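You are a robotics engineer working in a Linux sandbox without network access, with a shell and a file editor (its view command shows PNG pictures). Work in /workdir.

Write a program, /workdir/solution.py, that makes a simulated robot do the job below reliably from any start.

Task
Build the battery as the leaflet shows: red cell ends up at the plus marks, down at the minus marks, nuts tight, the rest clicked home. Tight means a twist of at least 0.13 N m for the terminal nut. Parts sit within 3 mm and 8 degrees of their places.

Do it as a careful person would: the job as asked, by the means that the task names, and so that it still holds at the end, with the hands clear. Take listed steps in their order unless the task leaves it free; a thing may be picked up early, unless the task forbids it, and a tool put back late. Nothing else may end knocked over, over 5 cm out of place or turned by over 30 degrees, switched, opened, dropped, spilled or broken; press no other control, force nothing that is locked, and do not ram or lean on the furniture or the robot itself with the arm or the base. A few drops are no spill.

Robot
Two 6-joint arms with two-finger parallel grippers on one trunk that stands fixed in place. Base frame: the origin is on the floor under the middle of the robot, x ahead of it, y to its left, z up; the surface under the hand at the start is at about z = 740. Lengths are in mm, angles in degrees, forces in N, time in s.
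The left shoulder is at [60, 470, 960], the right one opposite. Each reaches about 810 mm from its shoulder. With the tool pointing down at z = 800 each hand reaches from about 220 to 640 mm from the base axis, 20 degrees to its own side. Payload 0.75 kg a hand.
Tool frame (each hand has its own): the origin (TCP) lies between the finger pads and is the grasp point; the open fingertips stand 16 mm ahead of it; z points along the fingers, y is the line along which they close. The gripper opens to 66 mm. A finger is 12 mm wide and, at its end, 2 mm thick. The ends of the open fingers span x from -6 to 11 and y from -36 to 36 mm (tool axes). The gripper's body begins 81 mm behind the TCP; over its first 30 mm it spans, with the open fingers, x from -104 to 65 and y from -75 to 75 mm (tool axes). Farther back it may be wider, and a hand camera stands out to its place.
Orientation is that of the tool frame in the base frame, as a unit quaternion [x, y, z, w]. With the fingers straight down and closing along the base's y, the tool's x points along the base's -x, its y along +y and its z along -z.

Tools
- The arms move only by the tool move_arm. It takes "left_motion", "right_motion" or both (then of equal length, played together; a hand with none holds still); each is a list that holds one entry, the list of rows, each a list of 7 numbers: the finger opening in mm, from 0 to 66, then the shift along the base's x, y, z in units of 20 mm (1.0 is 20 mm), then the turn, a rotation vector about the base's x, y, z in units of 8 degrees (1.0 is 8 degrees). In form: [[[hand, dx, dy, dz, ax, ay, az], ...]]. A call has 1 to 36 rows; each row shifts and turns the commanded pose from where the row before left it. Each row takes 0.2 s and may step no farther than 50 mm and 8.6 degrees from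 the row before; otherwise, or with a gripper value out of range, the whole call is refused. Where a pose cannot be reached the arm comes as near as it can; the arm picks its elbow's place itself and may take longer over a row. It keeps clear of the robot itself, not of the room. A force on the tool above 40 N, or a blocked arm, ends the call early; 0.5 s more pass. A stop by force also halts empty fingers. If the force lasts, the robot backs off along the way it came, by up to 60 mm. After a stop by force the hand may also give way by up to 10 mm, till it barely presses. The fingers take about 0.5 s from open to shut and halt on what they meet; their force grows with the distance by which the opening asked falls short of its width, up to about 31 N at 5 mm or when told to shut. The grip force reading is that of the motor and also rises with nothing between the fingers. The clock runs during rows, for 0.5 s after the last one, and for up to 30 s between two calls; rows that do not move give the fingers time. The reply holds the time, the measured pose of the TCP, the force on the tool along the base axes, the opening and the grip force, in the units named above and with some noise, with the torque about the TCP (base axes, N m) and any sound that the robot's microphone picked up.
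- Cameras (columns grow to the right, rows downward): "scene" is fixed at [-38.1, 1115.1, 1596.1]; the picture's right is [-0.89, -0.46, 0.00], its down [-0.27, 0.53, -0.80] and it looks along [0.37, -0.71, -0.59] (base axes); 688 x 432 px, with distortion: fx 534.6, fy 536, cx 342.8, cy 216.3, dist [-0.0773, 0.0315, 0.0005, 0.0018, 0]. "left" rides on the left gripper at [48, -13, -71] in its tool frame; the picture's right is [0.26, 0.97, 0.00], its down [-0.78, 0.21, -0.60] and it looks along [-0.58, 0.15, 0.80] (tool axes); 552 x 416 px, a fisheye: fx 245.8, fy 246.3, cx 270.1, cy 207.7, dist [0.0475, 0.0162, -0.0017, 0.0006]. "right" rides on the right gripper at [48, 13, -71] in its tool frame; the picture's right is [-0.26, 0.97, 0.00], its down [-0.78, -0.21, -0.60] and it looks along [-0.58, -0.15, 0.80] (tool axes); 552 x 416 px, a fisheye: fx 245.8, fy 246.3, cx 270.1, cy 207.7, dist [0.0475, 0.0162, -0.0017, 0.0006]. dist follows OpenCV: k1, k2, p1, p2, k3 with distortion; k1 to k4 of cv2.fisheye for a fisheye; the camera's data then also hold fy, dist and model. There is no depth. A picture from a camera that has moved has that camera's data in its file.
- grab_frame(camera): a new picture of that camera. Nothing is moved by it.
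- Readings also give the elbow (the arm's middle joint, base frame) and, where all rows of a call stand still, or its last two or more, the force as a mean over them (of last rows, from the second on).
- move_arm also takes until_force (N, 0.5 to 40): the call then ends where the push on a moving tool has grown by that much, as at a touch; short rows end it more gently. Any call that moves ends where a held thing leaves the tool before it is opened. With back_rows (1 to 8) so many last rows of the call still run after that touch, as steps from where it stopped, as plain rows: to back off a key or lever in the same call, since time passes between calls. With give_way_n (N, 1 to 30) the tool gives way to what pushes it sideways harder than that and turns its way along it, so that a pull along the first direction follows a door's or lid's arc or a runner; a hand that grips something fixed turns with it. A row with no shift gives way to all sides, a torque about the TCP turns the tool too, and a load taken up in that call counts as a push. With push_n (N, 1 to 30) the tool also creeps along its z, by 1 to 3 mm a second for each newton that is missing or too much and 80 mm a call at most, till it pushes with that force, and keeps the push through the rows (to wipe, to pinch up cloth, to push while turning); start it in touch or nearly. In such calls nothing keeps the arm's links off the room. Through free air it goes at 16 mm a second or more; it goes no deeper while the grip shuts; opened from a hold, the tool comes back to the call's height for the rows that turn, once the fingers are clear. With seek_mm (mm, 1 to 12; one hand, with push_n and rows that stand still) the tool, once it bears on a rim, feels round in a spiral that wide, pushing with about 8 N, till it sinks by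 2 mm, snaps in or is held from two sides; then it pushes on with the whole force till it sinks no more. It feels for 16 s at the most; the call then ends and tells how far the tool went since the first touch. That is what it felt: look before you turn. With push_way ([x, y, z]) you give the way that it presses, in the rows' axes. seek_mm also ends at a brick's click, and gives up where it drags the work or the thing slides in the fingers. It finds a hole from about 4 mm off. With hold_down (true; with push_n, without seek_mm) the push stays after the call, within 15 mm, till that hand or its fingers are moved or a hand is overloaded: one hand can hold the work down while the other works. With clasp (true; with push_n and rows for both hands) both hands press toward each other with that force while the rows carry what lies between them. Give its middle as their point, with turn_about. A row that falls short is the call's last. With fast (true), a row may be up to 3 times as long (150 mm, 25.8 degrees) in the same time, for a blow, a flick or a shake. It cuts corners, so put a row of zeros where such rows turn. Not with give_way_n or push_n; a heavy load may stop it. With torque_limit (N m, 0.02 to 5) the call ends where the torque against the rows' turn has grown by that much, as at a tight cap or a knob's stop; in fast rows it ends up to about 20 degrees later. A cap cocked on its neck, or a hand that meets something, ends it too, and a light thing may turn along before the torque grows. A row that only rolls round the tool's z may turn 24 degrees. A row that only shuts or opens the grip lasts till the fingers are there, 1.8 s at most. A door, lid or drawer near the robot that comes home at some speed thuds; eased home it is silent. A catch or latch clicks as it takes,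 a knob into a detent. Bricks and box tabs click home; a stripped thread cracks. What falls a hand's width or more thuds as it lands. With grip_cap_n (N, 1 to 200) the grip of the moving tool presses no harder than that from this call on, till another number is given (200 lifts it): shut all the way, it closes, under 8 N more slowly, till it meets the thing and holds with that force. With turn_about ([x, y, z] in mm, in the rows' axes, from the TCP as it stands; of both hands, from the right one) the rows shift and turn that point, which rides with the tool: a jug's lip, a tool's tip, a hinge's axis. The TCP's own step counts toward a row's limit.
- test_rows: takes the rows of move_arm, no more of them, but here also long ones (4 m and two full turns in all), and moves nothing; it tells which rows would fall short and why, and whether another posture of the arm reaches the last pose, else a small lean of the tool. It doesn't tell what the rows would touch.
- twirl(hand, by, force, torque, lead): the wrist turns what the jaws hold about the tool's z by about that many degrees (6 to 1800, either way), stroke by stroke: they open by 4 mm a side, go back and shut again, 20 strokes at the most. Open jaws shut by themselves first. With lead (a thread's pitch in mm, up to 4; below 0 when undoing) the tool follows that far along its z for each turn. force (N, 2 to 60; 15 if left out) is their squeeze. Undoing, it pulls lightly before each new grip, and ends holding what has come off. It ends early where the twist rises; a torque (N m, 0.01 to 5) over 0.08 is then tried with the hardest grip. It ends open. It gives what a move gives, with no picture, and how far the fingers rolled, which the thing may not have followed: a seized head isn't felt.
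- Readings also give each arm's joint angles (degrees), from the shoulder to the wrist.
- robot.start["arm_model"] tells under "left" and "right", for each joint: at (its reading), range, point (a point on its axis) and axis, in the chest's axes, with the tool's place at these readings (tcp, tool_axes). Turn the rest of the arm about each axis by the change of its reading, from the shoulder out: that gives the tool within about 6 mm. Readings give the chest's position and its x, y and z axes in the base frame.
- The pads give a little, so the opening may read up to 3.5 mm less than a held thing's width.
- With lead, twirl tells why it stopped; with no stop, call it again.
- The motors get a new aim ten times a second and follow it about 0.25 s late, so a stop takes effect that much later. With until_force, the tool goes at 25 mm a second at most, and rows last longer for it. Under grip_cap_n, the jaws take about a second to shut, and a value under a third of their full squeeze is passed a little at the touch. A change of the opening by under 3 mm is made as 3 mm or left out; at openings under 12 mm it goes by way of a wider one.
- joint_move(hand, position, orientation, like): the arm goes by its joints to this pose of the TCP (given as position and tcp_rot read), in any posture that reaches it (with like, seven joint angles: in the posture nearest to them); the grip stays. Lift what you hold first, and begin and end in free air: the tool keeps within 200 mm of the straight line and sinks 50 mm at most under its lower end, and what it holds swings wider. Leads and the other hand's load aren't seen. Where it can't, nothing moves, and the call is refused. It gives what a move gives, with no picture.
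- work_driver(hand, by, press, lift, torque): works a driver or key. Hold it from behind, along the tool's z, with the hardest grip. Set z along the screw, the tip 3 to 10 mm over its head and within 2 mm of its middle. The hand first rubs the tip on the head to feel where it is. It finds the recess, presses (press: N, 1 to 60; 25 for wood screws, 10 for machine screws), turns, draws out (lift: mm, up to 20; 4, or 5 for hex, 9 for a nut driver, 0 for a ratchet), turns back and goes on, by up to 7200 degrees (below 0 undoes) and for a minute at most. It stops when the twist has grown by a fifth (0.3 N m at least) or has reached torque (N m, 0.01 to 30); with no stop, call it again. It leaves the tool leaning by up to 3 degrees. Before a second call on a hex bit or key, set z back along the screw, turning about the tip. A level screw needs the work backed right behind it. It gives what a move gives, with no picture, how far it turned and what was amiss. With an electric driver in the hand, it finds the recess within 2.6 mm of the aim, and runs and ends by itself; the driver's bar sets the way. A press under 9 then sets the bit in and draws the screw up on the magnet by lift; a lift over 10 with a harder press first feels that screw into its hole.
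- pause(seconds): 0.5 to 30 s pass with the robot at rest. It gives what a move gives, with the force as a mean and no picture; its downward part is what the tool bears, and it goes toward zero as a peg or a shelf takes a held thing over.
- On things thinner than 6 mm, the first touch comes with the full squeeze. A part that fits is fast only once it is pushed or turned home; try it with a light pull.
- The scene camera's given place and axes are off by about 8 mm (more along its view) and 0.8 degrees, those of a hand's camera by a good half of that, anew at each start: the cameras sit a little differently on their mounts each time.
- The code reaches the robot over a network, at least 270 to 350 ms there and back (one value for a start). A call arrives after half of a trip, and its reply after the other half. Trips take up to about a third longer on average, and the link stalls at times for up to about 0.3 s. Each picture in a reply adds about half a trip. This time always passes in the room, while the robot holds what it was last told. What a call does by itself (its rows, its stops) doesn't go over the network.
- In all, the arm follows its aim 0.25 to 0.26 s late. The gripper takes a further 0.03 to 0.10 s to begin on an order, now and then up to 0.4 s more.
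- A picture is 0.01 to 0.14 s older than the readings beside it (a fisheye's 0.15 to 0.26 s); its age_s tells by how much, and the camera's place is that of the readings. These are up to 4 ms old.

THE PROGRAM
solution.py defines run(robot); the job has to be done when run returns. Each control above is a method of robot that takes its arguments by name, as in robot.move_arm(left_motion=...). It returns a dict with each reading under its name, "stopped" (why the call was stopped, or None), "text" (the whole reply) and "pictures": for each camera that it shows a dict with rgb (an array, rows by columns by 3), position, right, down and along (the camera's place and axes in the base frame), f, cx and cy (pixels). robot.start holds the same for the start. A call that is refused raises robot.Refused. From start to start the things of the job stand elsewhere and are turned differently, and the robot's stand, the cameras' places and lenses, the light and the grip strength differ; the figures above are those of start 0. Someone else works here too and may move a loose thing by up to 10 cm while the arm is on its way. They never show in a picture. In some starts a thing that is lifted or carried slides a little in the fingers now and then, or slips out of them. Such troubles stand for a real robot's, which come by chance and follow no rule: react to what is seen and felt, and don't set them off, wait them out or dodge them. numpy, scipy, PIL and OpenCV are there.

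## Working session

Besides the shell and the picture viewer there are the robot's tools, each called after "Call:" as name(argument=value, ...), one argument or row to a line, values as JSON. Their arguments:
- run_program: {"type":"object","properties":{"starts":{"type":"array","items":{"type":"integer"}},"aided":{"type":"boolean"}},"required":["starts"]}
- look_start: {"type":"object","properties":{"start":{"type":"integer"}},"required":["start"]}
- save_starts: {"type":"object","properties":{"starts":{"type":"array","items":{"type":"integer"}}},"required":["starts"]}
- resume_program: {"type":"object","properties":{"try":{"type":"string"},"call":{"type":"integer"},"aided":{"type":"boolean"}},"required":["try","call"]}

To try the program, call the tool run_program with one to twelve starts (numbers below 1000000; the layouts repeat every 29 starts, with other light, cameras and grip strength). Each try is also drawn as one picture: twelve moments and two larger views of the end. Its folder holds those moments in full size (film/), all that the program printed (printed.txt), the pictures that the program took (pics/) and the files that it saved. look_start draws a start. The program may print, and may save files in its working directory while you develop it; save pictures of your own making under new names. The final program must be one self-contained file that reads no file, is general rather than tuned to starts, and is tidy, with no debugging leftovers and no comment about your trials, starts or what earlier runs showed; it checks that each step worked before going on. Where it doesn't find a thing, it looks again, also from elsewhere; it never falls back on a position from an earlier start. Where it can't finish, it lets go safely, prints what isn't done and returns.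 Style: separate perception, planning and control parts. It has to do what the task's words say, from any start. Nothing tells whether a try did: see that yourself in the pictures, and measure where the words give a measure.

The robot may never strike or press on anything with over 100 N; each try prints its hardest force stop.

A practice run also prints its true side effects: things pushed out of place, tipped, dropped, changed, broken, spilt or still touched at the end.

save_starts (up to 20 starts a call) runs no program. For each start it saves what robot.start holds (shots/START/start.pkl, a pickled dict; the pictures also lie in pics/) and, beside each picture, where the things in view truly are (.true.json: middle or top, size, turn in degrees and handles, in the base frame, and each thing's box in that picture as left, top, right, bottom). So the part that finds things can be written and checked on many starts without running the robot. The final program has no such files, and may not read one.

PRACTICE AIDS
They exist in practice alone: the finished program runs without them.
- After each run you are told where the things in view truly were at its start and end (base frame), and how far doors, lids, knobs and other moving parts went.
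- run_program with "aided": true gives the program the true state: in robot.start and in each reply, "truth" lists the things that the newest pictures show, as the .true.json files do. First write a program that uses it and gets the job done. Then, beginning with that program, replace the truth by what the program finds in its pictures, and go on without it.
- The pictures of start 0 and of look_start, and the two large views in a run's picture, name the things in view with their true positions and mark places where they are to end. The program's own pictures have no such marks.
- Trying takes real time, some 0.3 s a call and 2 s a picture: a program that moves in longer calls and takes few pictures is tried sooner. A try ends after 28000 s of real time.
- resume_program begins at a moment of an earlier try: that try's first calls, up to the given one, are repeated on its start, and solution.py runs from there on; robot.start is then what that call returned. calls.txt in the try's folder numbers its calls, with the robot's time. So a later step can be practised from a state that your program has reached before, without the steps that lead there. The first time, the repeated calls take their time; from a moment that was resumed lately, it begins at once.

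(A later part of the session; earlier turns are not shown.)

```bash
cd /workdir; cat src/70_skills.py src/75_fitting.py src/80_job.py
```

```text
# ======================================================================================
# CONTROL 2: going, looking, taking and putting down
# ======================================================================================

SURVEY = ((300, 470, 0), (300, 260, 0), (300, 40, 0), (520, 40, 25), (560, 250, 15), (560, 470, 10))
HOVER = 30.0


class Hands:
    """Both arms together with what is known of the scene."""

    def __init__(self, robot):
        self.rig, self.scene = Rig(robot), Scene()
        self.arms, self.housing_known = self.rig.arms, False

    def known_solids(self):
        return (self.scene.assembly_solids() if self.housing_known else []) + self.scene.laid_solids()

    def room(self, own=()):
        return Room(self.scene.table, self.known_solids(), own)

    # ---- going

    def check_load(self, arm):
        if arm.load and arm.width < arm.load.width - 4:
            kind, arm.load = arm.load.kind, None
            raise Trouble(f"the {kind.name} slipped out of the {arm.side} hand")

    def move(self, arm, path, free=True):
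        done = arm.follow(path, free)
        self.check_load(arm)
        if not done:
            raise Trouble(f"the {arm.side} hand was stopped")

    def rise(self, arm):
        """Goes straight up to the safe height, gently at first."""
        top = raised(arm.side, arm.tool, arm.outline)
        height = top[2, 3] - arm.tool[2, 3]
        if height > 4:
            path = arm.line_to(shifted(arm.tool, min(height, 35) * EZ), 12)
            self.move(arm, path if height < 35 else path[:-2] + straight_path(arm.side, path[-3], top, 30))
        if arm.adrift:
            arm.sync()

    def travel(self, arm, target, opening=None, alone=True):
        if alone:
            self.park(self.arms[OTHER[arm.side]])
        self.rise(arm)
        if opening is not None:
            arm.opening = opening
        self.move(arm, plan_route(arm.side, arm.joints, target, arm.outline))

    def park(self, arm):
        if not arm.parked:
            self.travel(arm, pose([330, 400 * SIGN[arm.side], 975], DOWN), alone=False)
            arm.parked = True

    # ---- looking

    def look(self, arm):
        """A picture that is also kept for the map of the table."""
        view = arm.look()
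        self.scene.table.glances.append(Glance(view, self.known_solids() + arm.load_solids()))
        return view

    def look_at(self, arm, target, before=(), distance=185.0):
        stance = plan_view(arm.side, arm.mount, arm.joints, target, arm.outline, before, distance)
        if stance.cost == math.inf:
            raise Trouble("a place is beyond the camera's reach")
        self.travel(arm, stance.tool, None if arm.load else OPEN)
        return self.look(arm)

    def nearest_arm(self, point):
        return min(self.arms.values(), key=lambda arm: norm(point - SHOULDER[arm.side]) + 25 * arm.parked)

    def survey(self, arm, twist=0):
        """Looks all over this arm's side of the table."""
        for x, y, lean in SURVEY:
            at = np.array([x, y * SIGN[arm.side], 985.0])
            roll = wrap(twist + (150 * SIGN[arm.side] if x > 400 else 0), 330)
            rot = turn(EZ * heading(at - SHOULDER[arm.side])) @ turn(-EY * lean) @ DOWN @ turn(EZ * roll)
            self.travel(arm, pose(at, rot), None if arm.load else OPEN)
            self.look(arm)

    def learn_from(self, arm, fit):
        """Takes in a sighting of the housing; returns the housing's pose as this arm sees it now."""
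        calibration, seen = self.scene.calibration, inverse(arm.tool) @ fit.pose
        off = offset_of(fit.pose, calibration.housing)
        if norm(off[:2]) > 2.5 + 2.5 * math.sqrt(calibration.doubt(arm.side)[0]):
            calibration.loosen(30)
        calibration.update(arm.side, arm.motors, seen, fit.covariance)
        trace("housing", arm.side, "%.2f" % fit.support, fit.found, off, "H", calibration.state[12:], "off", calibration.offsets(arm.side))
        for each in self.arms.values():
            each.offsets = calibration.offsets(each.side)
        for view in (glance.view for glance in self.scene.table.glances):
            view.eye = forward(view.side, view.motors + calibration.offsets(view.side)) @ self.arms[view.side].mount
        return arm.tool @ seen

    def see_housing(self, arm, view):
        """The housing's pose in a view, searched for ever more widely; None if it does not show."""
        for reach, swing in ((0, 0), (30, 8), (110, 32)):
            fit = self.scene.fit_housing(view, reach, swing, arm.load_solids())
            if fit.good(0.5, 50):
                return self.learn_from(arm, fit)
            trace("no housing", reach, fit.support, fit.found)
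        return None

    def calibrate(self, arm, count):
        """Looks at the housing from several sides; tells how often it showed."""
        eyes, seen = [], 0
        for _ in range(count):
            try:
                view = self.look_at(arm, carry(self.scene.housing, DECK * EZ), eyes, 200)
            except Trouble:
                break
            eyes.append(view.eye)
            seen += self.see_housing(arm, view) is not None
        return seen

    def locate(self, kind, spot):
        """A part near a spot, fitted in two close views; None if there is none."""
        arm = self.nearest_arm(spot)
        view = self.look_at(arm, np.array([*spot[:2], TABLE + kind.middle[2]]))
        blobs = [at for mark in kind.marks for _, at, _ in self.scene.table.glances[-1].spots(mark)]
        near = sorted((at for at in blobs if norm((at - spot)[:2]) < 20 + 0.6 * kind.radius), key=lambda at: norm(at - spot))
        fit = max((find_part(view, kind, at) for at in near[:2] or [spot]), key=merit)
        trace_fit("look", kind, fit, view)
        if not fit.good(0.45):
            return None
        view = self.look_at(arm, carry(fit.pose, kind.middle), [view.eye])
        fit = max(refit(view, kind, fit), find_part(view, kind, carry(fit.pose, kind.middle), 6), key=lambda f: f.good())
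        trace_fit("again", kind, fit, view)
        return fit if fit.good() else None

    def feel_load(self, arm, view):
        """Measures how the part lies in the hand."""
        fit = fit_in_hand(view, arm.tool, arm.load)
        trace_fit("held", arm.load.kind, fit, view, arm, offset_of(fit.pose, arm.load.pose))
        if fit.good(0.45):
            arm.load = arm.load._replace(pose=fit.pose)
        return fit.good(0.45)

    # ---- taking and putting down

    def close_on(self, arm, kind, frame, hold):
        """Shuts the fingers on a part, which they then centre and square between them."""
        width = arm.grip(0)
        trace("grip", width, hold.width, offset_of(arm.tool, frame @ hold.tool))
        if not hold.width - 4 < width < hold.width + 3:
            arm.grip(hold.width + 12)
            raise Trouble(f"the fingers missed the {kind.name}")
        off = offset_of(frame @ hold.tool, arm.tool) * [1, 0, 1, 0, 1, 0]
        arm.load = Load(kind, nudge(off) @ inverse(hold.tool), width)

    def descend(self, arm, target):
        """Goes down to a pose among things; tells whether nothing held the hand up."""
        for beyond in (0, 2):
            self.move(arm, arm.line_to(shifted(target, -beyond * EZ), 10), False)
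            if arm.tool[2, 3] < target[2, 3] + 2:
                break
        return arm.tool[2, 3] < target[2, 3] + 3.5

    def take(self, kind, fit, stance):
        """Takes a part from the table and lifts it."""
        arm, frame = self.arms[stance.side], levelled(kind, fit)
        hold = stance.hold._replace(tool=inverse(frame) @ stance.tool)
        self.travel(arm, shifted(stance.tool, HOVER * EZ), stance.opening)
        view = self.look(arm)
        fit = refit(view, kind, fit)
        trace_fit("hover", kind, fit, view)
        if not fit.good(0.5) or norm(carry(fit.pose, kind.middle) - carry(frame, kind.middle)) > 9:
            raise Trouble(f"the {kind.name} is no longer where it was")
        frame = levelled(kind, fit)
        target = frame @ hold.tool
        target[2, 3] += max(TABLE + 0.5 - carry(target, hand_points(0))[:, 2].min(), 0)
        arm.settle(shifted(target, 18 * EZ), 1.2)
        if not self.descend(arm, target):
            raise Trouble(f"something is in the way at the {kind.name}")
        self.close_on(arm, kind, frame, hold)
        self.scene.table.forget(kind, carry(frame, kind.middle), 4)
        self.scene.laid = [(other, at) for other, at in self.scene.laid if norm(gap(at, frame)[0]) > 15]
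        self.rise(arm)
        if not self.feel_load(arm, self.look(arm)):
            trace("load not seen")

    def let_go(self, arm, opening):
        arm.grip(opening)
        arm.load = None

    def put_down(self, arm, tool):
        """Sets the load on the table, at this pose of the tool."""
        load = arm.load
        self.travel(arm, shifted(tool, 20 * EZ))
        frame = tool @ load.pose
        if self.feel_load(arm, arm.look()):
            tool = frame @ inverse(arm.load.pose)
        if not self.descend(arm, shifted(tool, -1.0 * EZ)):
            raise Trouble(f"something lies under the {load.kind.name}")
        frame = arm.tool @ arm.load.pose
        arm.bear(0, rows=1)
        self.let_go(arm, load.width + 11)
        self.rise(arm)
        return frame

    def pass_over(self, giver, passing):
        """The other hand takes the load over in the air."""
        taker, kind, hold = self.arms[OTHER[giver.side]], giver.load.kind, passing.hold
        self.travel(giver, passing.frame @ inverse(giver.load.pose))
        self.feel_load(giver, giver.look())
        frame = giver.tool @ giver.load.pose
        self.travel(taker, frame @ hold.tool @ pose(-70 * EZ), hold.width + 14, alone=False)
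        for back in (40, 22):
            taker.settle(frame @ hold.tool @ pose(-back * EZ), 1.0, way=taker.tool[:3, 2])
            view = taker.look()
            view.blinds += placed(finger_solids(giver.width) + HAND_BODY, giver.tool)
            axes = taker.tool[:3, :3].T
            start = scan(view, kind.shape, [frame], grid(1.5, 8 * axes[0], 8 * axes[1]))[1]
            fit = fit_pose([(view, kind.shape)], start, [2.5, 2.5, 2.5, 1.2, 1.2, 1.2], frame)
            trace_fit("offered", kind, fit, view, None, offset_of(fit.pose, frame))
            frame = fit.pose if fit.good(0.4) else frame
        taker.settle(frame @ hold.tool @ pose(-18 * EZ), 1.0, way=taker.tool[:3, 2])
        self.move(taker, taker.line_to(frame @ hold.tool, 10), False)
        self.close_on(taker, kind, frame, hold)
        self.let_go(giver, giver.load.width + 14)
        self.move(giver, giver.line_to(giver.tool @ pose(-70 * EZ), 20))
        self.park(giver)
        self.feel_load(taker, taker.look())


# ======================================================================================
# CONTROL 3: fitting a held part into its seat
# ======================================================================================

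class Fitting:
    """Brings the load of one arm into a seat."""

    def __init__(self, hands, seat, stance):
        self.hands, self.scene, self.seat, self.stance = hands, hands.scene, seat, stance
        self.arm, self.housing = hands.arms[stance.side], hands.scene.housing
        self.goal = inverse(self.housing) @ shifted(stance.tool @ self.arm.load.pose, -seat.release * EZ)
        low = seat.kind.corners[np.argmin(seat.kind.corners @ self.goal[2, :3])]
        self.foot = np.array([0, 0, low[2]])

    def tool_at(self, height, aside=(0, 0)):
        """The tool's pose with the part so high above its seat."""
        return self.housing @ pose([*aside, height]) @ self.goal @ inverse(self.arm.load.pose)

    def foot_in_hand(self):
        return carry(self.arm.load.pose, self.foot)

    def place(self):
        """Where the part's foot is now, from its seat, along the housing's axes."""
        foot = carry(inverse(self.housing) @ self.arm.tool @ self.arm.load.pose, self.foot)
        return foot - carry(self.goal, self.foot)

    def best_sight(self):
        """A pose near the seat, at the safe height, from which the load hides little of the housing."""
        arm, options = self.arm, []
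        above = raised(arm.side, self.tool_at(self.seat.travel + 20), arm.outline)
        view = copy.copy(self.scene.table.glances[-1].view)
        for shift in grid(60, 60 * EX, 60 * EY):
            tool = within_reach(arm.side, shifted(above, shift))
            view.eye = tool @ arm.mount
            view.blinds = placed(finger_solids(arm.width) + placed(arm.load.kind.solids, arm.load.pose), tool)
            count = len(visible_edges(view, self.scene.assembly_shape, self.housing))
            options.append(Stance(0.5 * norm(shift) - min(count, 200), arm.side, None, tool, None))
        return cheapest(options).tool

    def approach(self):
        self.hands.travel(self.arm, self.best_sight())
        view = self.hands.look(self.arm)
        self.hands.feel_load(self.arm, view)
        housing = self.hands.see_housing(self.arm, view)
        if housing is None or norm(gap(housing, self.housing)[0]) > 12:
            raise Trouble("the housing is no longer where it was")
        self.housing = housing
        self.hands.travel(self.arm, self.tool_at(self.seat.travel + 8))

    def aim(self, aside=(0, 0)):
        """Lines the part up just above its seat's mouth."""
        arm = self.arm
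        for _ in range(3):
            view = arm.look()
            self.hands.feel_load(arm, view)
            fit = fit_pose([(view, self.scene.assembly_shape)], self.housing, [1.5, 1.5, 1, 0.4, 0.4, 0.6],
                           others=arm.load_solids())
            trace_fit("aim", HOUSING, fit, view, None, offset_of(fit.pose, self.housing))
            if fit.good(0.45, 25):
                self.housing = fit.pose
            target = self.tool_at(self.seat.travel + 4, aside)
            trace("aim", self.place(), gap(target, arm.tool)[1])
            if norm(self.place()[:2] - aside) < 0.6 and norm(gap(target, arm.tool)[1]) < 1:
                break
            arm.settle(target, 0.5, self.foot_in_hand())
            self.hands.check_load(arm)

    def lower(self, aside=(0, 0)):
        """Lowers the part stage by stage until it is at its depth or stalls; returns its height then."""
        arm, stalls = self.arm, 0
        while stalls < 3 and self.place()[2] > self.seat.release + 1.5:
            height = self.place()[2]
            goal = max(height - (3 if stalls else 7), self.seat.release - 1.5)
            arm.follow(arm.line_to(self.tool_at(goal, aside), 5), False, 0, -3.5 * stalls * EZ, self.foot_in_hand())
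            self.hands.check_load(arm)
            trace("lower", goal, self.place(), "F", arm.force)
            stalls = stalls + 1 if self.place()[2] > height - 1.5 else 0
        self.scene.calibration.loosen(1.5)
        return self.place()[2]


# ======================================================================================
# CONTROL 4: the job, step by step
# ======================================================================================

MOVE_COST = 2.0


class Job:
    def __init__(self, robot):
        self.hands = Hands(robot)
        self.scene, self.arms = self.hands.scene, self.hands.arms

    def get_ready(self):
        for arm in (self.arms["right"], self.arms["left"]):
            self.hands.park(arm)
            if not any(arm.find_camera() for _ in range(3)):
                print(f"The {arm.side} fingers do not show clearly; the camera's given place is used.")
        for arm in self.arms.values():
            self.hands.survey(arm)
        self.find_housing()
        self.calibrate(3)

    def calibrate(self, count):
        for arm in sorted(self.arms.values(), key=lambda arm: arm.parked):
            self.hands.calibrate(arm, count)

    def find_housing(self):
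        hands = self.hands
        for _, spot in self.scene.table.candidates(HOUSING)[:4]:
            arm = hands.nearest_arm(spot)
            view = hands.look_at(arm, spot, distance=220)
            fit = find_part(view, HOUSING, spot, 45)
            trace_fit("look", HOUSING, fit, view)
            if fit.good(0.5, 60):
                self.scene.calibration.put_housing(fit.pose)
                hands.learn_from(arm, fit)
                hands.housing_known = True
                return
        raise Trouble("the housing was not found")

    def spots_of(self, kind):
        """The places where parts of a kind seem to lie loose, with their votes."""
        housing = footprint(self.scene.housing, 5)
        return [(votes, at) for votes, at in self.scene.table.candidates(kind) if housing.distance(at[None])[0] > 0]

    def loose_parts(self):
        """The likeliest places of the parts that are still to be fitted."""
        parts = []
        for kind in LOOSE_KINDS:
            wanted = sum(seat.kind is kind for seat in SEATS if seat not in self.scene.fitted)
            parts += [(kind, at) for votes, at in self.spots_of(kind)[:wanted + 1] if votes > 1.5]
        return parts

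    # ---- step 1: the housing goes where both arms can work on it

    def place_housing(self):
        hands, scene = self.hands, self.scene
        loose = self.loose_parts()
        sides = {kind: "left" if at[1] > 0 else "right" for kind, at in reversed(loose) if kind is not CELL}
        room = Room(scene.table, scene.laid_solids(), scene.assembly_solids())
        plan = FloorPlan(room, [(at, kind.radius + 22) for kind, at in loose if kind is not BOARD])
        sites = building_sites(plan, loose, sides)
        trace("here", reach_cost(scene.housing, sides), "sites", len(sites), [(round(c, 1), f[:2, 3], heading(f[:3, 0]), len(w)) for c, f, w in sites[:3]])
        if not sites or reach_cost(scene.housing, sides) < sites[0][0] + MOVE_COST:
            return
        _, site, in_way = sites[0]
        for kind, at in in_way:
            self.clear_away(kind, at, site)
        room = Room(scene.table, scene.laid_solids(), scene.assembly_solids())
        stance = plan_pick(HOUSING, scene.housing, room, lambda side, hold: best_stance(side, hold, [site], room, (11,)).cost)
        trace("stance", stance.cost, stance.side)
        arm = self.arms[stance.side]
        hands.housing_known = False
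        hands.take(HOUSING, Fit(scene.housing, VIEW_SPREAD, 1, 1), stance)
        scene.calibration.put_housing(hands.put_down(arm, site @ inverse(arm.load.pose)), 5)
        hands.housing_known = True
        self.calibrate(2)

    def clear_away(self, kind, spot, site):
        hands = self.hands
        fit = hands.locate(kind, spot)
        if fit is None:
            return
        frame = levelled(kind, fit)
        stance = plan_pick(kind, frame, hands.room(placed(kind.solids, frame)), lambda side, hold: put_down_cost(kind, hold))
        arm = self.arms[stance.side]
        hands.take(kind, fit, stance)
        self.set_aside(arm, [arm.side], [footprint(site, 30)])

    def set_aside(self, arm, sides=SIDES, avoid=()):
        """Puts the load on a free spot that these arms can reach."""
        kind, room = arm.load.kind, self.hands.room()
        plan = FloorPlan(room, avoid=[footprint(self.scene.housing, 25), *avoid])
        stance = plan_put_down(arm.side, kind, arm.hold, room, plan, sides)
        trace("aside", stance.cost, stance.tool)
        if stance.cost == math.inf:
            raise Trouble(f"there is no room to put the {kind.name} down")
        self.scene.laid.append((kind, self.hands.put_down(arm, stance.tool)))

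    # ---- the other steps: a part goes into its seat

    def fetch(self, seat, ways):
        """Takes a part for a seat from the table."""
        hands, kind = self.hands, seat.kind
        spots = [carry(frame, kind.middle) for other, frame in self.scene.laid if other is kind]
        for spot in spots + [at for _, at in self.spots_of(kind)]:
            fit = hands.locate(kind, spot)
            if fit is None:
                self.scene.table.forget(kind, spot, 0)
                continue
            frame = levelled(kind, fit)
            stance = plan_pick(kind, frame, hands.room(placed(kind.solids, frame)), ways.cost)
            trace("pick", stance.cost, stance.side, stance.opening, stance.tool[:3, 2] if stance.side else "")
            if stance.cost < math.inf:
                hands.take(kind, fit, stance)
                return self.arms[stance.side]
        raise Trouble(f"no {kind.name} was found")

    def bring(self, seat):
        """Gets a part into a hand that can fit it; returns that hand's stance at the seat."""
        for _ in range(4):
            ways = Ways(seat, self.scene.housing, self.hands.room())
            arm = next((arm for arm in self.arms.values() if arm.load), None) or self.fetch(seat, ways)
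            direct = ways.direct(arm.side, arm.hold)
            if direct.cost < PASS_COST:
                return direct
            passing = ways.passing(arm.side, arm.hold)
            aside = PUT_DOWN_COST + put_down_cost(seat.kind, arm.hold)
            trace("ways", direct.cost, passing.cost, aside)
            if direct.cost < min(passing.cost, aside):
                return direct
            if passing.cost < aside:
                self.hands.pass_over(arm, passing)
            else:
                self.set_aside(arm)
        raise Trouble(f"the {seat.name} cannot be brought to its seat")
```

```bash
cd /workdir; cat solution.py; echo ------; cat dev/tr.py dev/ed.py dev/log.sh; echo -----; cat dev/lib.py
```

```text
import sys; sys.path.insert(0,'/workdir/dev')
from tr import *
def run(robot):
  job=begin(robot,'026',571); H=job.hands
  try:
    arm=job.arms['right']; arm.bear(3,rows=2); P=carry(arm.load.pose,0*EZ); P[2]=16; arm.load=None
    C=carry(arm.tool,P); R0=arm.tool[:3,:3]; q0=arm.joints[5]; C[2]=TABLE+92
    def path(a,b):
        out=[]; q=arm.joints
        for r in np.linspace(a,b,int(abs(b-a)/8.3)+2)[1:]:
            R=R0@turn(EZ*(r-q0)); q=joints_for(arm.side,pose(C-R@P,R),q); out.append(q)
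        return out
    def tr():
        G['spy'].grab_frame(camera='right')
        return [(t['name'][-4:],t['centre'][:2],t['foot_top_z'][0],t['yaw']) for t in G['spy'].truth if ('nut' in t['name'] or 'hous' in t['name']) and t['centre'][0]<300]
    for k in range(10):
        ok=arm.follow(path(arm.joints[5],140),False,0,-(4 if k==0 else 0)*EZ,P,torque_limit=0.12)
        trace('stroke',ok,arm.joints[5],carry(arm.tool,P)-C,arm.width,arm.force,arm.moment*100,tr())
        arm.grip(36)
        if not ok: break
        arm.follow(path(arm.joints[5],-140),True); arm.settle(forward(arm.side,path(-141,-140)[-1]),1.0,P,EX*0); arm.grip(0)
        trace('back',carry(arm.tool,P)-C,arm.width,arm.moment*100)
    arm.sync(); arm.follow(path(arm.joints[5],-60),True); arm.settle(forward(arm.side,path(-61,-60)[-1]),1.0,P,EX*0); checkpoint('seated'); arm.grip(0)
    for k in range(1,22):
        arm.follow(path(-60+4*k-.1,-60+4*k),False,3)
        trace('step',-60+4*k,arm.joints[5],arm.width,arm.force,arm.moment*100,tr())
    arm.grip(36); arm.look()
  except Exception: traceback.print_exc(file=sys.stdout)
  finally: finish()
------
"""development logging around the real program"""
from lib import *
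import lib, copyreg, os, traceback
def extra(o):
    return [l for l in o['text'].split('\n') if not l.startswith(('left_','right_','chest','t:','left joints','right joints'))]
class Spy:
    def __init__(s,robot,n=0):
        s.r=robot; s.start=robot.start; s.Refused=robot.Refused; s.n=n; s.truth=robot.start.get('truth'); s.t=0
    def __getattr__(s,name):
        if name.startswith('__'): raise AttributeError(name)
        f=getattr(s.r,name)
        def g(**k):
            o=f(**k); s.n+=1
            if o.get('truth'): s.truth=o['truth']
            if name=='grab_frame': s.last_pic=o['pictures']
            else:
                s.t=o.get('t',s.t)
                if extra(o) or o['stopped']: print('   #%d'%s.n,name,o.get('t'),o['stopped'],extra(o))
            return o
        return g
G=dict(spy=None,shots=[])
NAMES=dict(housing='battery housing',cell='battery cell',spacer='cell spacer',disc='copper contact disc',nut='terminal nut',cover='battery cover',board='balance board',fuse='fuse',cap='cap')
def fmt(a):
    if isinstance(a,np.ndarray): return '['+' '.join('%.1f'%x for x in a.ravel())+']'
    if isinstance(a,(float,np.floating)): return '%.1f'%a
    return str(a)
def trace(*a): print('  #%d'%G['spy'].n,*map(fmt,a))
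def true_of(kind,frame):
    T=[t for t in G['spy'].truth or [] if NAMES[kind.name] in t['name']]
    if not T: return ''
    m=carry(frame,kind.middle); t=min(T,key=lambda t:norm(m-t['centre']))
    return 'err '+fmt(m-t['centre'])+' tilt %.0f/%s'%(angle_between(frame[:3,2],EZ),t['tilt'])+('' if kind.is_round else ' yaw %.1f'%wrap(heading(frame[:3,0])-t['yaw'],180))
def trace_fit(tag,kind,fit,view,arm=None,more=''):
    F=fit.pose if arm is None else arm.tool@fit.pose
    trace(tag,kind.name,'s%d'%(len(G['shots'])-1),'sup %.2f'%fit.support,fit.found,carry(F,kind.middle),true_of(kind,F),more)
    G['shots'][-1].setdefault('fits',[]).append((tag,kind.name,F,fit.support))
lib.trace=trace; lib.trace_fit=trace_fit
_look=Arm.look
def look(arm,*a,**k):
    v=_look(arm,*a,**k); r=G['spy']; p=dict(r.last_pic[arm.side]); p['rgb']=cv2.imencode('.jpg',p['rgb'],[1,97,cv2.IMWRITE_JPEG_SAMPLING_FACTOR,cv2.IMWRITE_JPEG_SAMPLING_FACTOR_444])[1]
    G['shots'].append(dict(tag='',side=arm.side,pic=p,tool=arm.tool,mount=arm.mount,mat=arm.mat,width=arm.width,motors=arm.motors,truth=r.truth,n=r.n,
        load=arm.load and (arm.load.kind.name,arm.load.pose),fitted=[SEATS.index(s) for s in G['job'].scene.fitted],H=G['job'].scene.housing)); return v
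Arm.look=look
KINDS={k.name:k for k in (HOUSING,)+LOOSE_KINDS}
def _kind(n): return KINDS[n]
def _seat(i): return SEATS[i]
def _none(): return None
copyreg.pickle(Kind,lambda k:(_kind,(k.name,))); copyreg.pickle(Seat,lambda s:(_seat,(SEATS.index(s),))); copyreg.pickle(Spy,lambda s:(_none,()))
def checkpoint(tag=''):
    job=G['job']; rig=job.hands.rig; reply=rig.reply; rig.reply={'text':''}
    import gzip
    with gzip.open('state_%d.pkl.gz'%G['spy'].n,'wb',1) as f: pickle.dump(job,f)
    rig.reply=reply; print('== checkpoint',G['spy'].n,tag,'t=%.0f'%G['spy'].t,'real %.0f'%(time.time()-G['t0']))
def load_state(run,n):
    import gzip
    return pickle.load(gzip.open(_g.glob(f'/workdir/runs/{run}*/state_{n}.pkl.gz')[0]))
import glob as _g
def begin(robot,run=None,n=0):
    sys.stdout=open('log.txt','w',buffering=1); G['spy']=spy=Spy(robot,n); G['t0']=time.time()
    if run is None: job=Job(spy)
    else:
        job=load_state(run,n); job.hands.rig.robot=spy
    G['job']=job; return job
def finish():
    pickle.dump(G['shots'],open('shots.pkl','wb')); print('calls',G['spy'].n,'t',G['spy'].t,'real %.0f'%(time.time()-G['t0']))
def state(*names):
    G['spy'].grab_frame(camera='scene')
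    for t in G['spy'].truth:
        if any(n in t['name'] for n in names): print('   truth',t['name'],t['centre'],t['yaw'],t['tilt'],t['foot_top_z'])
def overlay(run,pick,cols=4,scale=2.5,size=90):
    S=shots(run,pick); ims=[]
    for i,s in zip(pick,S):
        v=s['view']; sets=[]; c=v.size/2; sc=Scene(); sc.fitted=[SEATS[k] for k in s['fitted']]
        for tag,name,F,sup in s.get('fits',[]):
            k=KINDS[name]; shape=sc.assembly_shape if name=='housing' else k.shape
            others=placed(KINDS[s['load'][0]].solids,s['tool']@s['load'][1]) if s['load'] and name=='housing' else ()
            e=visible_edges(v,shape,F,others); sets.append((v.project(carry(F,e.points)),(255,0,255) if name!='housing' else (0,0,255)))
            if name!='housing' or len(sets)==1: c=v.project(carry(F,k.middle))
        c=np.clip(c,size,np.maximum(v.size-size,size))
        ims.append(label(draw(v,sets,scale,(c[0]-size,c[1]-size,c[0]+size,c[1]+size)),'%d %s'%(i,[(f[0],f[1],round(f[3],2)) for f in s.get('fits',[])])))
    sheet(ims,cols)
_follow=Arm.follow
def follow(arm,path,free=True,*a,**k):
    q0=arm.joints; d=_follow(arm,path,free,*a,**k)
    if G.get('verbose'):
        T=forward(arm.side,path[-1]); s,w=gap(T,arm.tool)
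        trace('     mv',arm.side[0],'free' if free else 'cont',len(path),'by',gap(forward(arm.side,q0),T)[0],'res',s,w,'dq',(arm.joints-path[-1])*10,'F',arm.force,'span %.0f'%norm(wrist_of(arm.side,T)))
    return d
Arm.follow=follow
def sub(f,a,b,n=1):
    import glob
    f=glob.glob('/workdir/src/'+f+'*')[0] if not f.startswith('/') else f
    s=open(f).read(); assert s.count(a)>=1,(f,a); assert n!=1 or s.count(a)==1,('many',f,a); open(f,'w').write(s.replace(a,b))
def fn(f,name,new):
    """replace a function or method (by its def line) with new text"""
    import glob,re
    f=glob.glob('/workdir/src/'+f+'*')[0]; L=open(f).read().split('\n')
    i=[k for k,l in enumerate(L) if re.match(r'\s*(def|class) %s\b'%name,l)]; assert len(i)==1,(name,i); i=i[0]
    ind=len(L[i])-len(L[i].lstrip()); j=i+1
    while j<len(L) and (not L[j].strip() or len(L[j])-len(L[j].lstrip())>ind): j+=1
    while not L[j-1].strip(): j-=1
    open(f,'w').write('\n'.join(L[:i]+new.strip('\n').split('\n')+L[j:]))
#!/bin/bash
# log.sh RUN [grep -v pattern]
cat /workdir/runs/$1*/log.txt | cut -c1-${W:-175} | grep -v "^  File\|^     *[~^a-z]\|^Traceback${2:+\|$2}"
-----
"""all of src/ in one namespace, for development"""
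import glob as _g, pickle, json, time, sys
for _f in sorted(_g.glob('/workdir/src/*.py')):
    exec(compile(open(_f).read(),_f,'exec'))
np.set_printoptions(precision=2,suppress=True,linewidth=170)
def read_pose(o,h): return pose(o[h+'_position'],Rotation.from_quat(o[h+'_tcp_rot']).as_matrix())
def pic_pose(p):
    u,_,v=np.linalg.svd(np.column_stack([p['right'],p['down'],p['along']])); return pose(p['position'],u@v)
def draw(view,sets,scale=2,crop=None,gamma=.8):
    im=(255*np.clip(view.rgb/255,0,1)**gamma).astype(np.uint8)
    im=cv2.resize(im,None,fx=scale,fy=scale,interpolation=cv2.INTER_CUBIC)
    for uv,col in sets:
        for u in uv:
            if np.isfinite(u).all() and abs(u).max()<5000: cv2.circle(im,tuple(int(round(x)) for x in ((u+.5)*scale-.5)*8),9,col,-1,cv2.LINE_AA,3)
    if crop is not None:
        x0,y0,x1,y1=[int(c*scale) for c in crop]; im=im[max(y0,0):y1,max(x0,0):x1]
    return im
def sheet(ims,cols=2,out='/workdir/tmp/a.png'):
    h=max(i.shape[0] for i in ims); w=max(i.shape[1] for i in ims)
    W=np.zeros((h*((len(ims)+cols-1)//cols),w*min(cols,len(ims)),3),np.uint8)
    for k,i in enumerate(ims): W[k//cols*h:k//cols*h+i.shape[0],k%cols*w:k%cols*w+i.shape[1]]=i
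    cv2.imwrite(out,W[...,::-1])
PAL=[(220,0,0),(0,150,0),(0,0,230),(200,140,0),(170,0,200),(0,160,170),(90,90,90)]
def plot(series,w=320,h=300,title='',bold=None):
    """series: list of (x,y)"""
    im=np.full((h,w,3),255,np.uint8)
    X=np.concatenate([s[0] for s in series]); Y=np.concatenate([s[1] for s in series])
    x0,x1,y0,y1=np.nanmin(X),np.nanmax(X)+1e-6,np.nanmin(Y),np.nanmax(Y)+1e-6
    f=lambda x,y:(int(35+(x-x0)/(x1-x0)*(w-45)),int(h-20-(y-y0)/(y1-y0)*(h-40)))
    def ticks(a,b):
        st=min([s for s in (.1,.2,.5,1,2,5,10,20,50,100,200,500) if (b-a)/s<8] or [1000]); return np.arange(np.ceil(a/st)*st,b,st)
    for t in ticks(x0,x1): cv2.line(im,f(t,y0),f(t,y1),(220,220,220)); cv2.putText(im,'%g'%round(t,2),(f(t,y0)[0]-8,h-5),0,.38,(0,0,0))
    for t in ticks(y0,y1): cv2.line(im,f(x0,t),f(x1,t),(220,220,220)); cv2.putText(im,'%g'%round(t,2),(2,f(x0,t)[1]+4),0,.38,(0,0,0))
    for k,(x,y) in enumerate(series):
        P=[f(a,b) for a,b in zip(x,y) if np.isfinite(a+b)]
        cv2.polylines(im,[np.array(P)],False,PAL[k%7],2 if k==bold else 1,cv2.LINE_AA)
        for p in P: cv2.circle(im,p,2 if k==bold else 1,PAL[k%7],-1)
    cv2.putText(im,title,(40,12),0,.45,(0,0,0)); return im
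def shots(run,pick=None):
    S=pickle.load(open(sorted(_g.glob(f'/workdir/runs/{run}*/shots.pkl'))[0],'rb'))
    if pick is not None: S=[S[i] for i in pick]
    for s in S:
        if s['pic']['rgb'].ndim<3: s['pic']['rgb']=cv2.imdecode(s['pic']['rgb'],1)
        s['view']=View(s['pic'],s['tool']@s['mount'],s['mat'] if s['mat'] is not None else MAT_COLOUR,placed(finger_solids(s['width']),s['tool']),s['side'],s['motors'])
    return S
def label(im,t):
    im=im.copy(); cv2.putText(im,str(t),(4,14),0,.5,(255,0,255),1,cv2.LINE_AA); return im
def gallery(run,pick,cols=3,scale=1.1,crop=None):
    S=shots(run); I=[i for i,s in enumerate(S) if (i in pick if not isinstance(pick,str) else any(p in s['tag'] for p in pick.split('|')))]
    sheet([label(draw(S[i]['view'],[],scale,crop,1),'%d %s'%(i,S[i]['tag'])) for i in I],cols)
```

```bash
cd /workdir; ls runs | tail -12; ls start0/pics; ls tmp | head -50; cat start0/pics/000_scene.true.json 2>/dev/null | head -30; cat shots/25/pics/*scene.true.json | python3 -c "
import json,sys
d=json.load(sys.stdin)
for t in (d if isinstance(d,list) else d.get('things',d)): print(t)
"; tail -30 runs/029*/log.txt | cut -c1-220
```

```text
018_start25
019_start25
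020_start25
021_start25
022_start25
023_start25
024_start25
025_start25
026_start25
027_start25
028_start25
029_start25
000_left.json
000_left.png
000_right.json
000_right.png
000_scene.json
000_scene.png
a.png
b.png
bot.py
c1.py
e1.py
e2.py
e3.py
f1.py
f2.py
h1.py
h2.py
hposes.pkl
k1.py
k2.py
k3.py
m1.py
m2.py
m3.py
m4.py
mounts.pkl
o1.py
o2.py
o3.py
o4.py
reach.py
s1.py
t1.py
t2.py
t3.py
tab.py
{'name': 'battery housing', 'centre': [383.0, 101.0, 786.0], 'size': [182.0, 55.0, 92.0], 'yaw': 170.0, 'tilt': 0, 'foot_top_z': [740.0, 832.0], 'box': [363, 195, 463, 279]}
{'name': 'battery cell', 'centre': [476.0, 463.0, 775.0], 'size': [21.0, 21.0, 70.0], 'yaw': -38.0, 'tilt': 0, 'foot_top_z': [740.0, 810.0], 'box': [244, 344, 264, 382]}
{'name': 'battery cell', 'centre': [366.0, 320.0, 775.0], 'size': [21.0, 21.0, 70.0], 'yaw': -148.0, 'tilt': 0, 'foot_top_z': [740.0, 810.0], 'box': [359, 304, 374, 341]}
{'name': 'battery cell', 'centre': [444.0, 300.0, 779.0], 'size': [21.0, 21.0, 70.0], 'yaw': -90.0, 'tilt': 0, 'foot_top_z': [744.0, 814.0], 'box': [322, 275, 335, 308]}
{'name': 'battery cell', 'centre': [602.0, 119.0, 775.0], 'size': [21.0, 21.0, 70.0], 'yaw': 85.0, 'tilt': 0, 'foot_top_z': [740.0, 810.0], 'box': [299, 184, 311, 217]}
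{'name': 'battery cell', 'centre': [496.0, 400.0, 779.0], 'size': [21.0, 21.0, 70.0], 'yaw': -90.0, 'tilt': 0, 'foot_top_z': [744.0, 814.0], 'box': [259, 306, 276, 340]}
{'name': 'battery cell', 'centre': [496.0, 350.0, 779.0], 'size': [21.0, 21.0, 70.0], 'yaw': -90.0, 'tilt': 0, 'foot_top_z': [744.0, 814.0], 'box': [277, 284, 293, 317]}
{'name': 'battery cell', 'centre': [496.0, 300.0, 779.0], 'size': [21.0, 21.0, 70.0], 'yaw': -90.0, 'tilt': 0, 'foot_top_z': [744.0, 814.0], 'box': [295, 264, 309, 295]}
{'name': 'battery cell', 'centre': [572.0, 75.0, 775.0], 'size': [21.0, 21.0, 70.0], 'yaw': 132.0, 'tilt': 0, 'foot_top_z': [740.0, 810.0], 'box': [324, 176, 335, 210]}
{'name': 'cell spacer', 'centre': [592.0, 414.0, 746.0], 'size': [112.0, 55.0, 13.0], 'yaw': 31.0, 'tilt': 0, 'foot_top_z': [740.0, 753.0], 'box': [179, 304, 253, 336]}
{'name': 'copper contact disc', 'centre': [498.0, -9.0, 746.0], 'size': [45.0, 45.0, 11.0], 'yaw': -165.0, 'tilt': 0, 'foot_top_z': [740.0, 751.0], 'box': [369, 187, 391, 201]}
{'name': 'copper contact disc', 'centre': [421.0, -377.0, 746.0], 'size': [45.0, 45.0, 11.0], 'yaw': 65.0, 'tilt': 0, 'foot_top_z': [740.0, 751.0], 'box': [463, 117, 481, 127]}
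{'name': 'terminal nut', 'centre': [398.0, -69.0, 747.0], 'size': [19.0, 19.0, 14.0], 'yaw': -89.0, 'tilt': 0, 'foot_top_z': [740.0, 754.0], 'box': [431, 186, 441, 196]}
{'name': 'terminal nut', 'centre': [423.0, -129.0, 761.0], 'size': [19.0, 19.0, 14.0], 'yaw': 166.0, 'tilt': 0, 'foot_top_z': [754.0, 768.0], 'box': [431, 162, 441, 171]}
{'name': 'battery cover', 'centre': [329.0, -69.0, 755.0], 'size': [112.0, 55.0, 30.0], 'yaw': -71.0, 'tilt': 0, 'foot_top_z': [740.0, 770.0], 'box': [453, 175, 483, 225]}
{'name': 'balance board', 'centre': [500.0, -257.0, 762.0], 'size': [8.0, 32.0, 42.0], 'yaw': -90.0, 'tilt': 0, 'foot_top_z': [741.0, 783.0], 'box': [418, 118, 428, 134]}
  #624 back [1.8 2.0 1.5] 18.3 [-2.0 12.0 8.0]
  #626 stroke True 139.0 [-3.8 5.4 0.7] 18.3 [4.9 14.6 -3.1] [-5.0 7.0 8.0] [('sing', [264.0, -32.0], 740.0, -92.0), (' nut', [266.0, 30.0], 826.0, -27.0)]
  #631 back [-1.4 -0.2 0.2] 18.3 [-18.0 -4.0 1.0]
  #633 stroke True 139.4 [-0.8 0.9 -0.5] 18.3 [4.2 8.2 0.4] [-14.0 -5.0 6.0] [('sing', [264.0, -32.0], 740.0, -93.0), (' nut', [267.0, 30.0], 825.0, 63.0)]
  #640 back [-0.9 0.8 1.6] 18.3 [10.0 -4.0 -10.0]
   #641 move_arm 1380.5 stopped in row 21 (right hand): the torque grew by the amount asked; the commanded pose is now the measured one ['stopped in row 21 (right hand): the torque grew by the amount asked; the commanded
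  #642 stroke False 8.5 [-0.7 0.7 1.3] 18.3 [-2.1 -4.4 -2.9] [7.0 -21.0 -13.0] [('sing', [264.0, -32.0], 740.0, -93.0), (' nut', [267.0, 30.0], 825.0, -75.0)]
== checkpoint 648 seated t=1391 real 258
  #651 step -56 -55.7 19.5 [-2.6 -7.3 0.2] [4.0 -14.0 21.0] [('sing', [264.0, -32.0], 740.0, -93.0), (' nut', [267.0, 30.0], 825.0, -77.0)]
  #653 step -52 -51.8 19.5 [-2.3 -6.5 0.1] [1.0 -11.0 15.0] [('sing', [264.0, -32.0], 740.0, -93.0), (' nut', [267.0, 30.0], 825.0, -77.0)]
  #655 step -48 -47.8 19.2 [-1.9 -3.3 1.0] [2.0 5.0 10.0] [('sing', [264.0, -32.0], 740.0, -93.0), (' nut', [267.0, 30.0], 825.0, -77.0)]
  #657 step -44 -43.7 18.9 [-3.6 -8.2 0.1] [19.0 -14.0 9.0] [('sing', [264.0, -32.0], 740.0, -93.0), (' nut', [267.0, 30.0], 825.0, -77.0)]
  #659 step -40 -39.7 18.6 [-2.1 -4.3 1.4] [-8.0 -8.0 -1.0] [('sing', [264.0, -32.0], 740.0, -93.0), (' nut', [267.0, 30.0], 825.0, -77.0)]
  #661 step -36 -35.8 18.3 [-2.9 -5.4 0.6] [15.0 1.0 15.0] [('sing', [264.0, -32.0], 740.0, -93.0), (' nut', [267.0, 30.0], 825.0, -77.0)]
  #663 step -32 -31.8 18.3 [-3.6 -8.1 0.1] [18.0 -1.0 18.0] [('sing', [264.0, -32.0], 740.0, -93.0), (' nut', [267.0, 30.0], 825.0, -80.0)]
  #665 step -28 -28.2 18.3 [-1.6 -4.4 0.4] [-3.0 -17.0 24.0] [('sing', [264.0, -32.0], 740.0, -93.0), (' nut', [267.0, 30.0], 825.0, -83.0)]
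  #667 step -24 -24.2 18.3 [-1.3 -4.6 0.1] [-3.0 -17.0 24.0] [('sing', [264.0, -32.0], 740.0, -93.0), (' nut', [267.0, 30.0], 825.0, -87.0)]
  #669 step -20 -20.0 18.6 [-1.9 -5.2 0.1] [18.0 -8.0 31.0] [('sing', [264.0, -32.0], 740.0, -93.0), (' nut', [267.0, 30.0], 825.0, -90.0)]
  #671 step -16 -16.5 18.6 [-1.6 -4.3 0.3] [-2.0 -16.0 32.0] [('sing', [264.0, -32.0], 740.0, -93.0), (' nut', [268.0, 30.0], 825.0, -93.0)]
  #673 step -12 -12.5 18.6 [-3.3 -7.9 -0.2] [20.0 -9.0 34.0] [('sing', [264.0, -32.0], 740.0, -93.0), (' nut', [268.0, 30.0], 825.0, -96.0)]
  #675 step -8 -8.5 18.6 [-3.1 -7.2 -0.2] [14.0 -6.0 40.0] [('sing', [264.0, -32.0], 740.0, -93.0), (' nut', [268.0, 30.0], 825.0, -100.0)]
  #677 step -4 -4.7 18.6 [-1.7 -4.7 -0.0] [-3.0 -21.0 39.0] [('sing', [264.0, -32.0], 740.0, -93.0), (' nut', [268.0, 30.0], 825.0, -103.0)]
  #679 step 0 -0.6 19.2 [-1.4 -4.7 0.1] [-3.0 -17.0 35.0] [('sing', [264.0, -32.0], 740.0, -93.0), (' nut', [268.0, 30.0], 825.0, -103.0)]
  #681 step 4 3.8 19.2 [1.4 3.3 3.9] [11.0 -11.0 27.0] [('sing', [264.0, -32.0], 740.0, -93.0), (' nut', [268.0, 30.0], 825.0, -104.0)]
  #683 step 8 7.5 19.5 [-2.8 -7.2 0.2] [12.0 -11.0 25.0] [('sing', [264.0, -32.0], 740.0, -93.0), (' nut', [268.0, 30.0], 825.0, -104.0)]
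  #685 step 12 11.5 19.5 [-1.7 -4.7 0.1] [-5.0 -14.0 24.0] [('sing', [264.0, -32.0], 740.0, -93.0), (' nut', [268.0, 30.0], 825.0, -104.0)]
  #687 step 16 15.5 19.5 [1.4 3.0 2.7] [-9.0 -16.0 24.0] [('sing', [264.0, -32.0], 740.0, -93.0), (' nut', [268.0, 30.0], 825.0, -105.0)]
  #689 step 20 19.7 19.5 [-0.7 -1.1 2.2] [11.0 -2.0 17.0] [('sing', [264.0, -32.0], 740.0, -93.0), (' nut', [268.0, 30.0], 825.0, -105.0)]
  #691 step 24 23.7 19.5 [2.5 6.6 4.8] [-13.0 0.0 12.0] [('sing', [264.0, -32.0], 740.0, -93.0), (' nut', [268.0, 30.0], 825.0, -105.0)]
calls 693 t 1440.6 real 342
```

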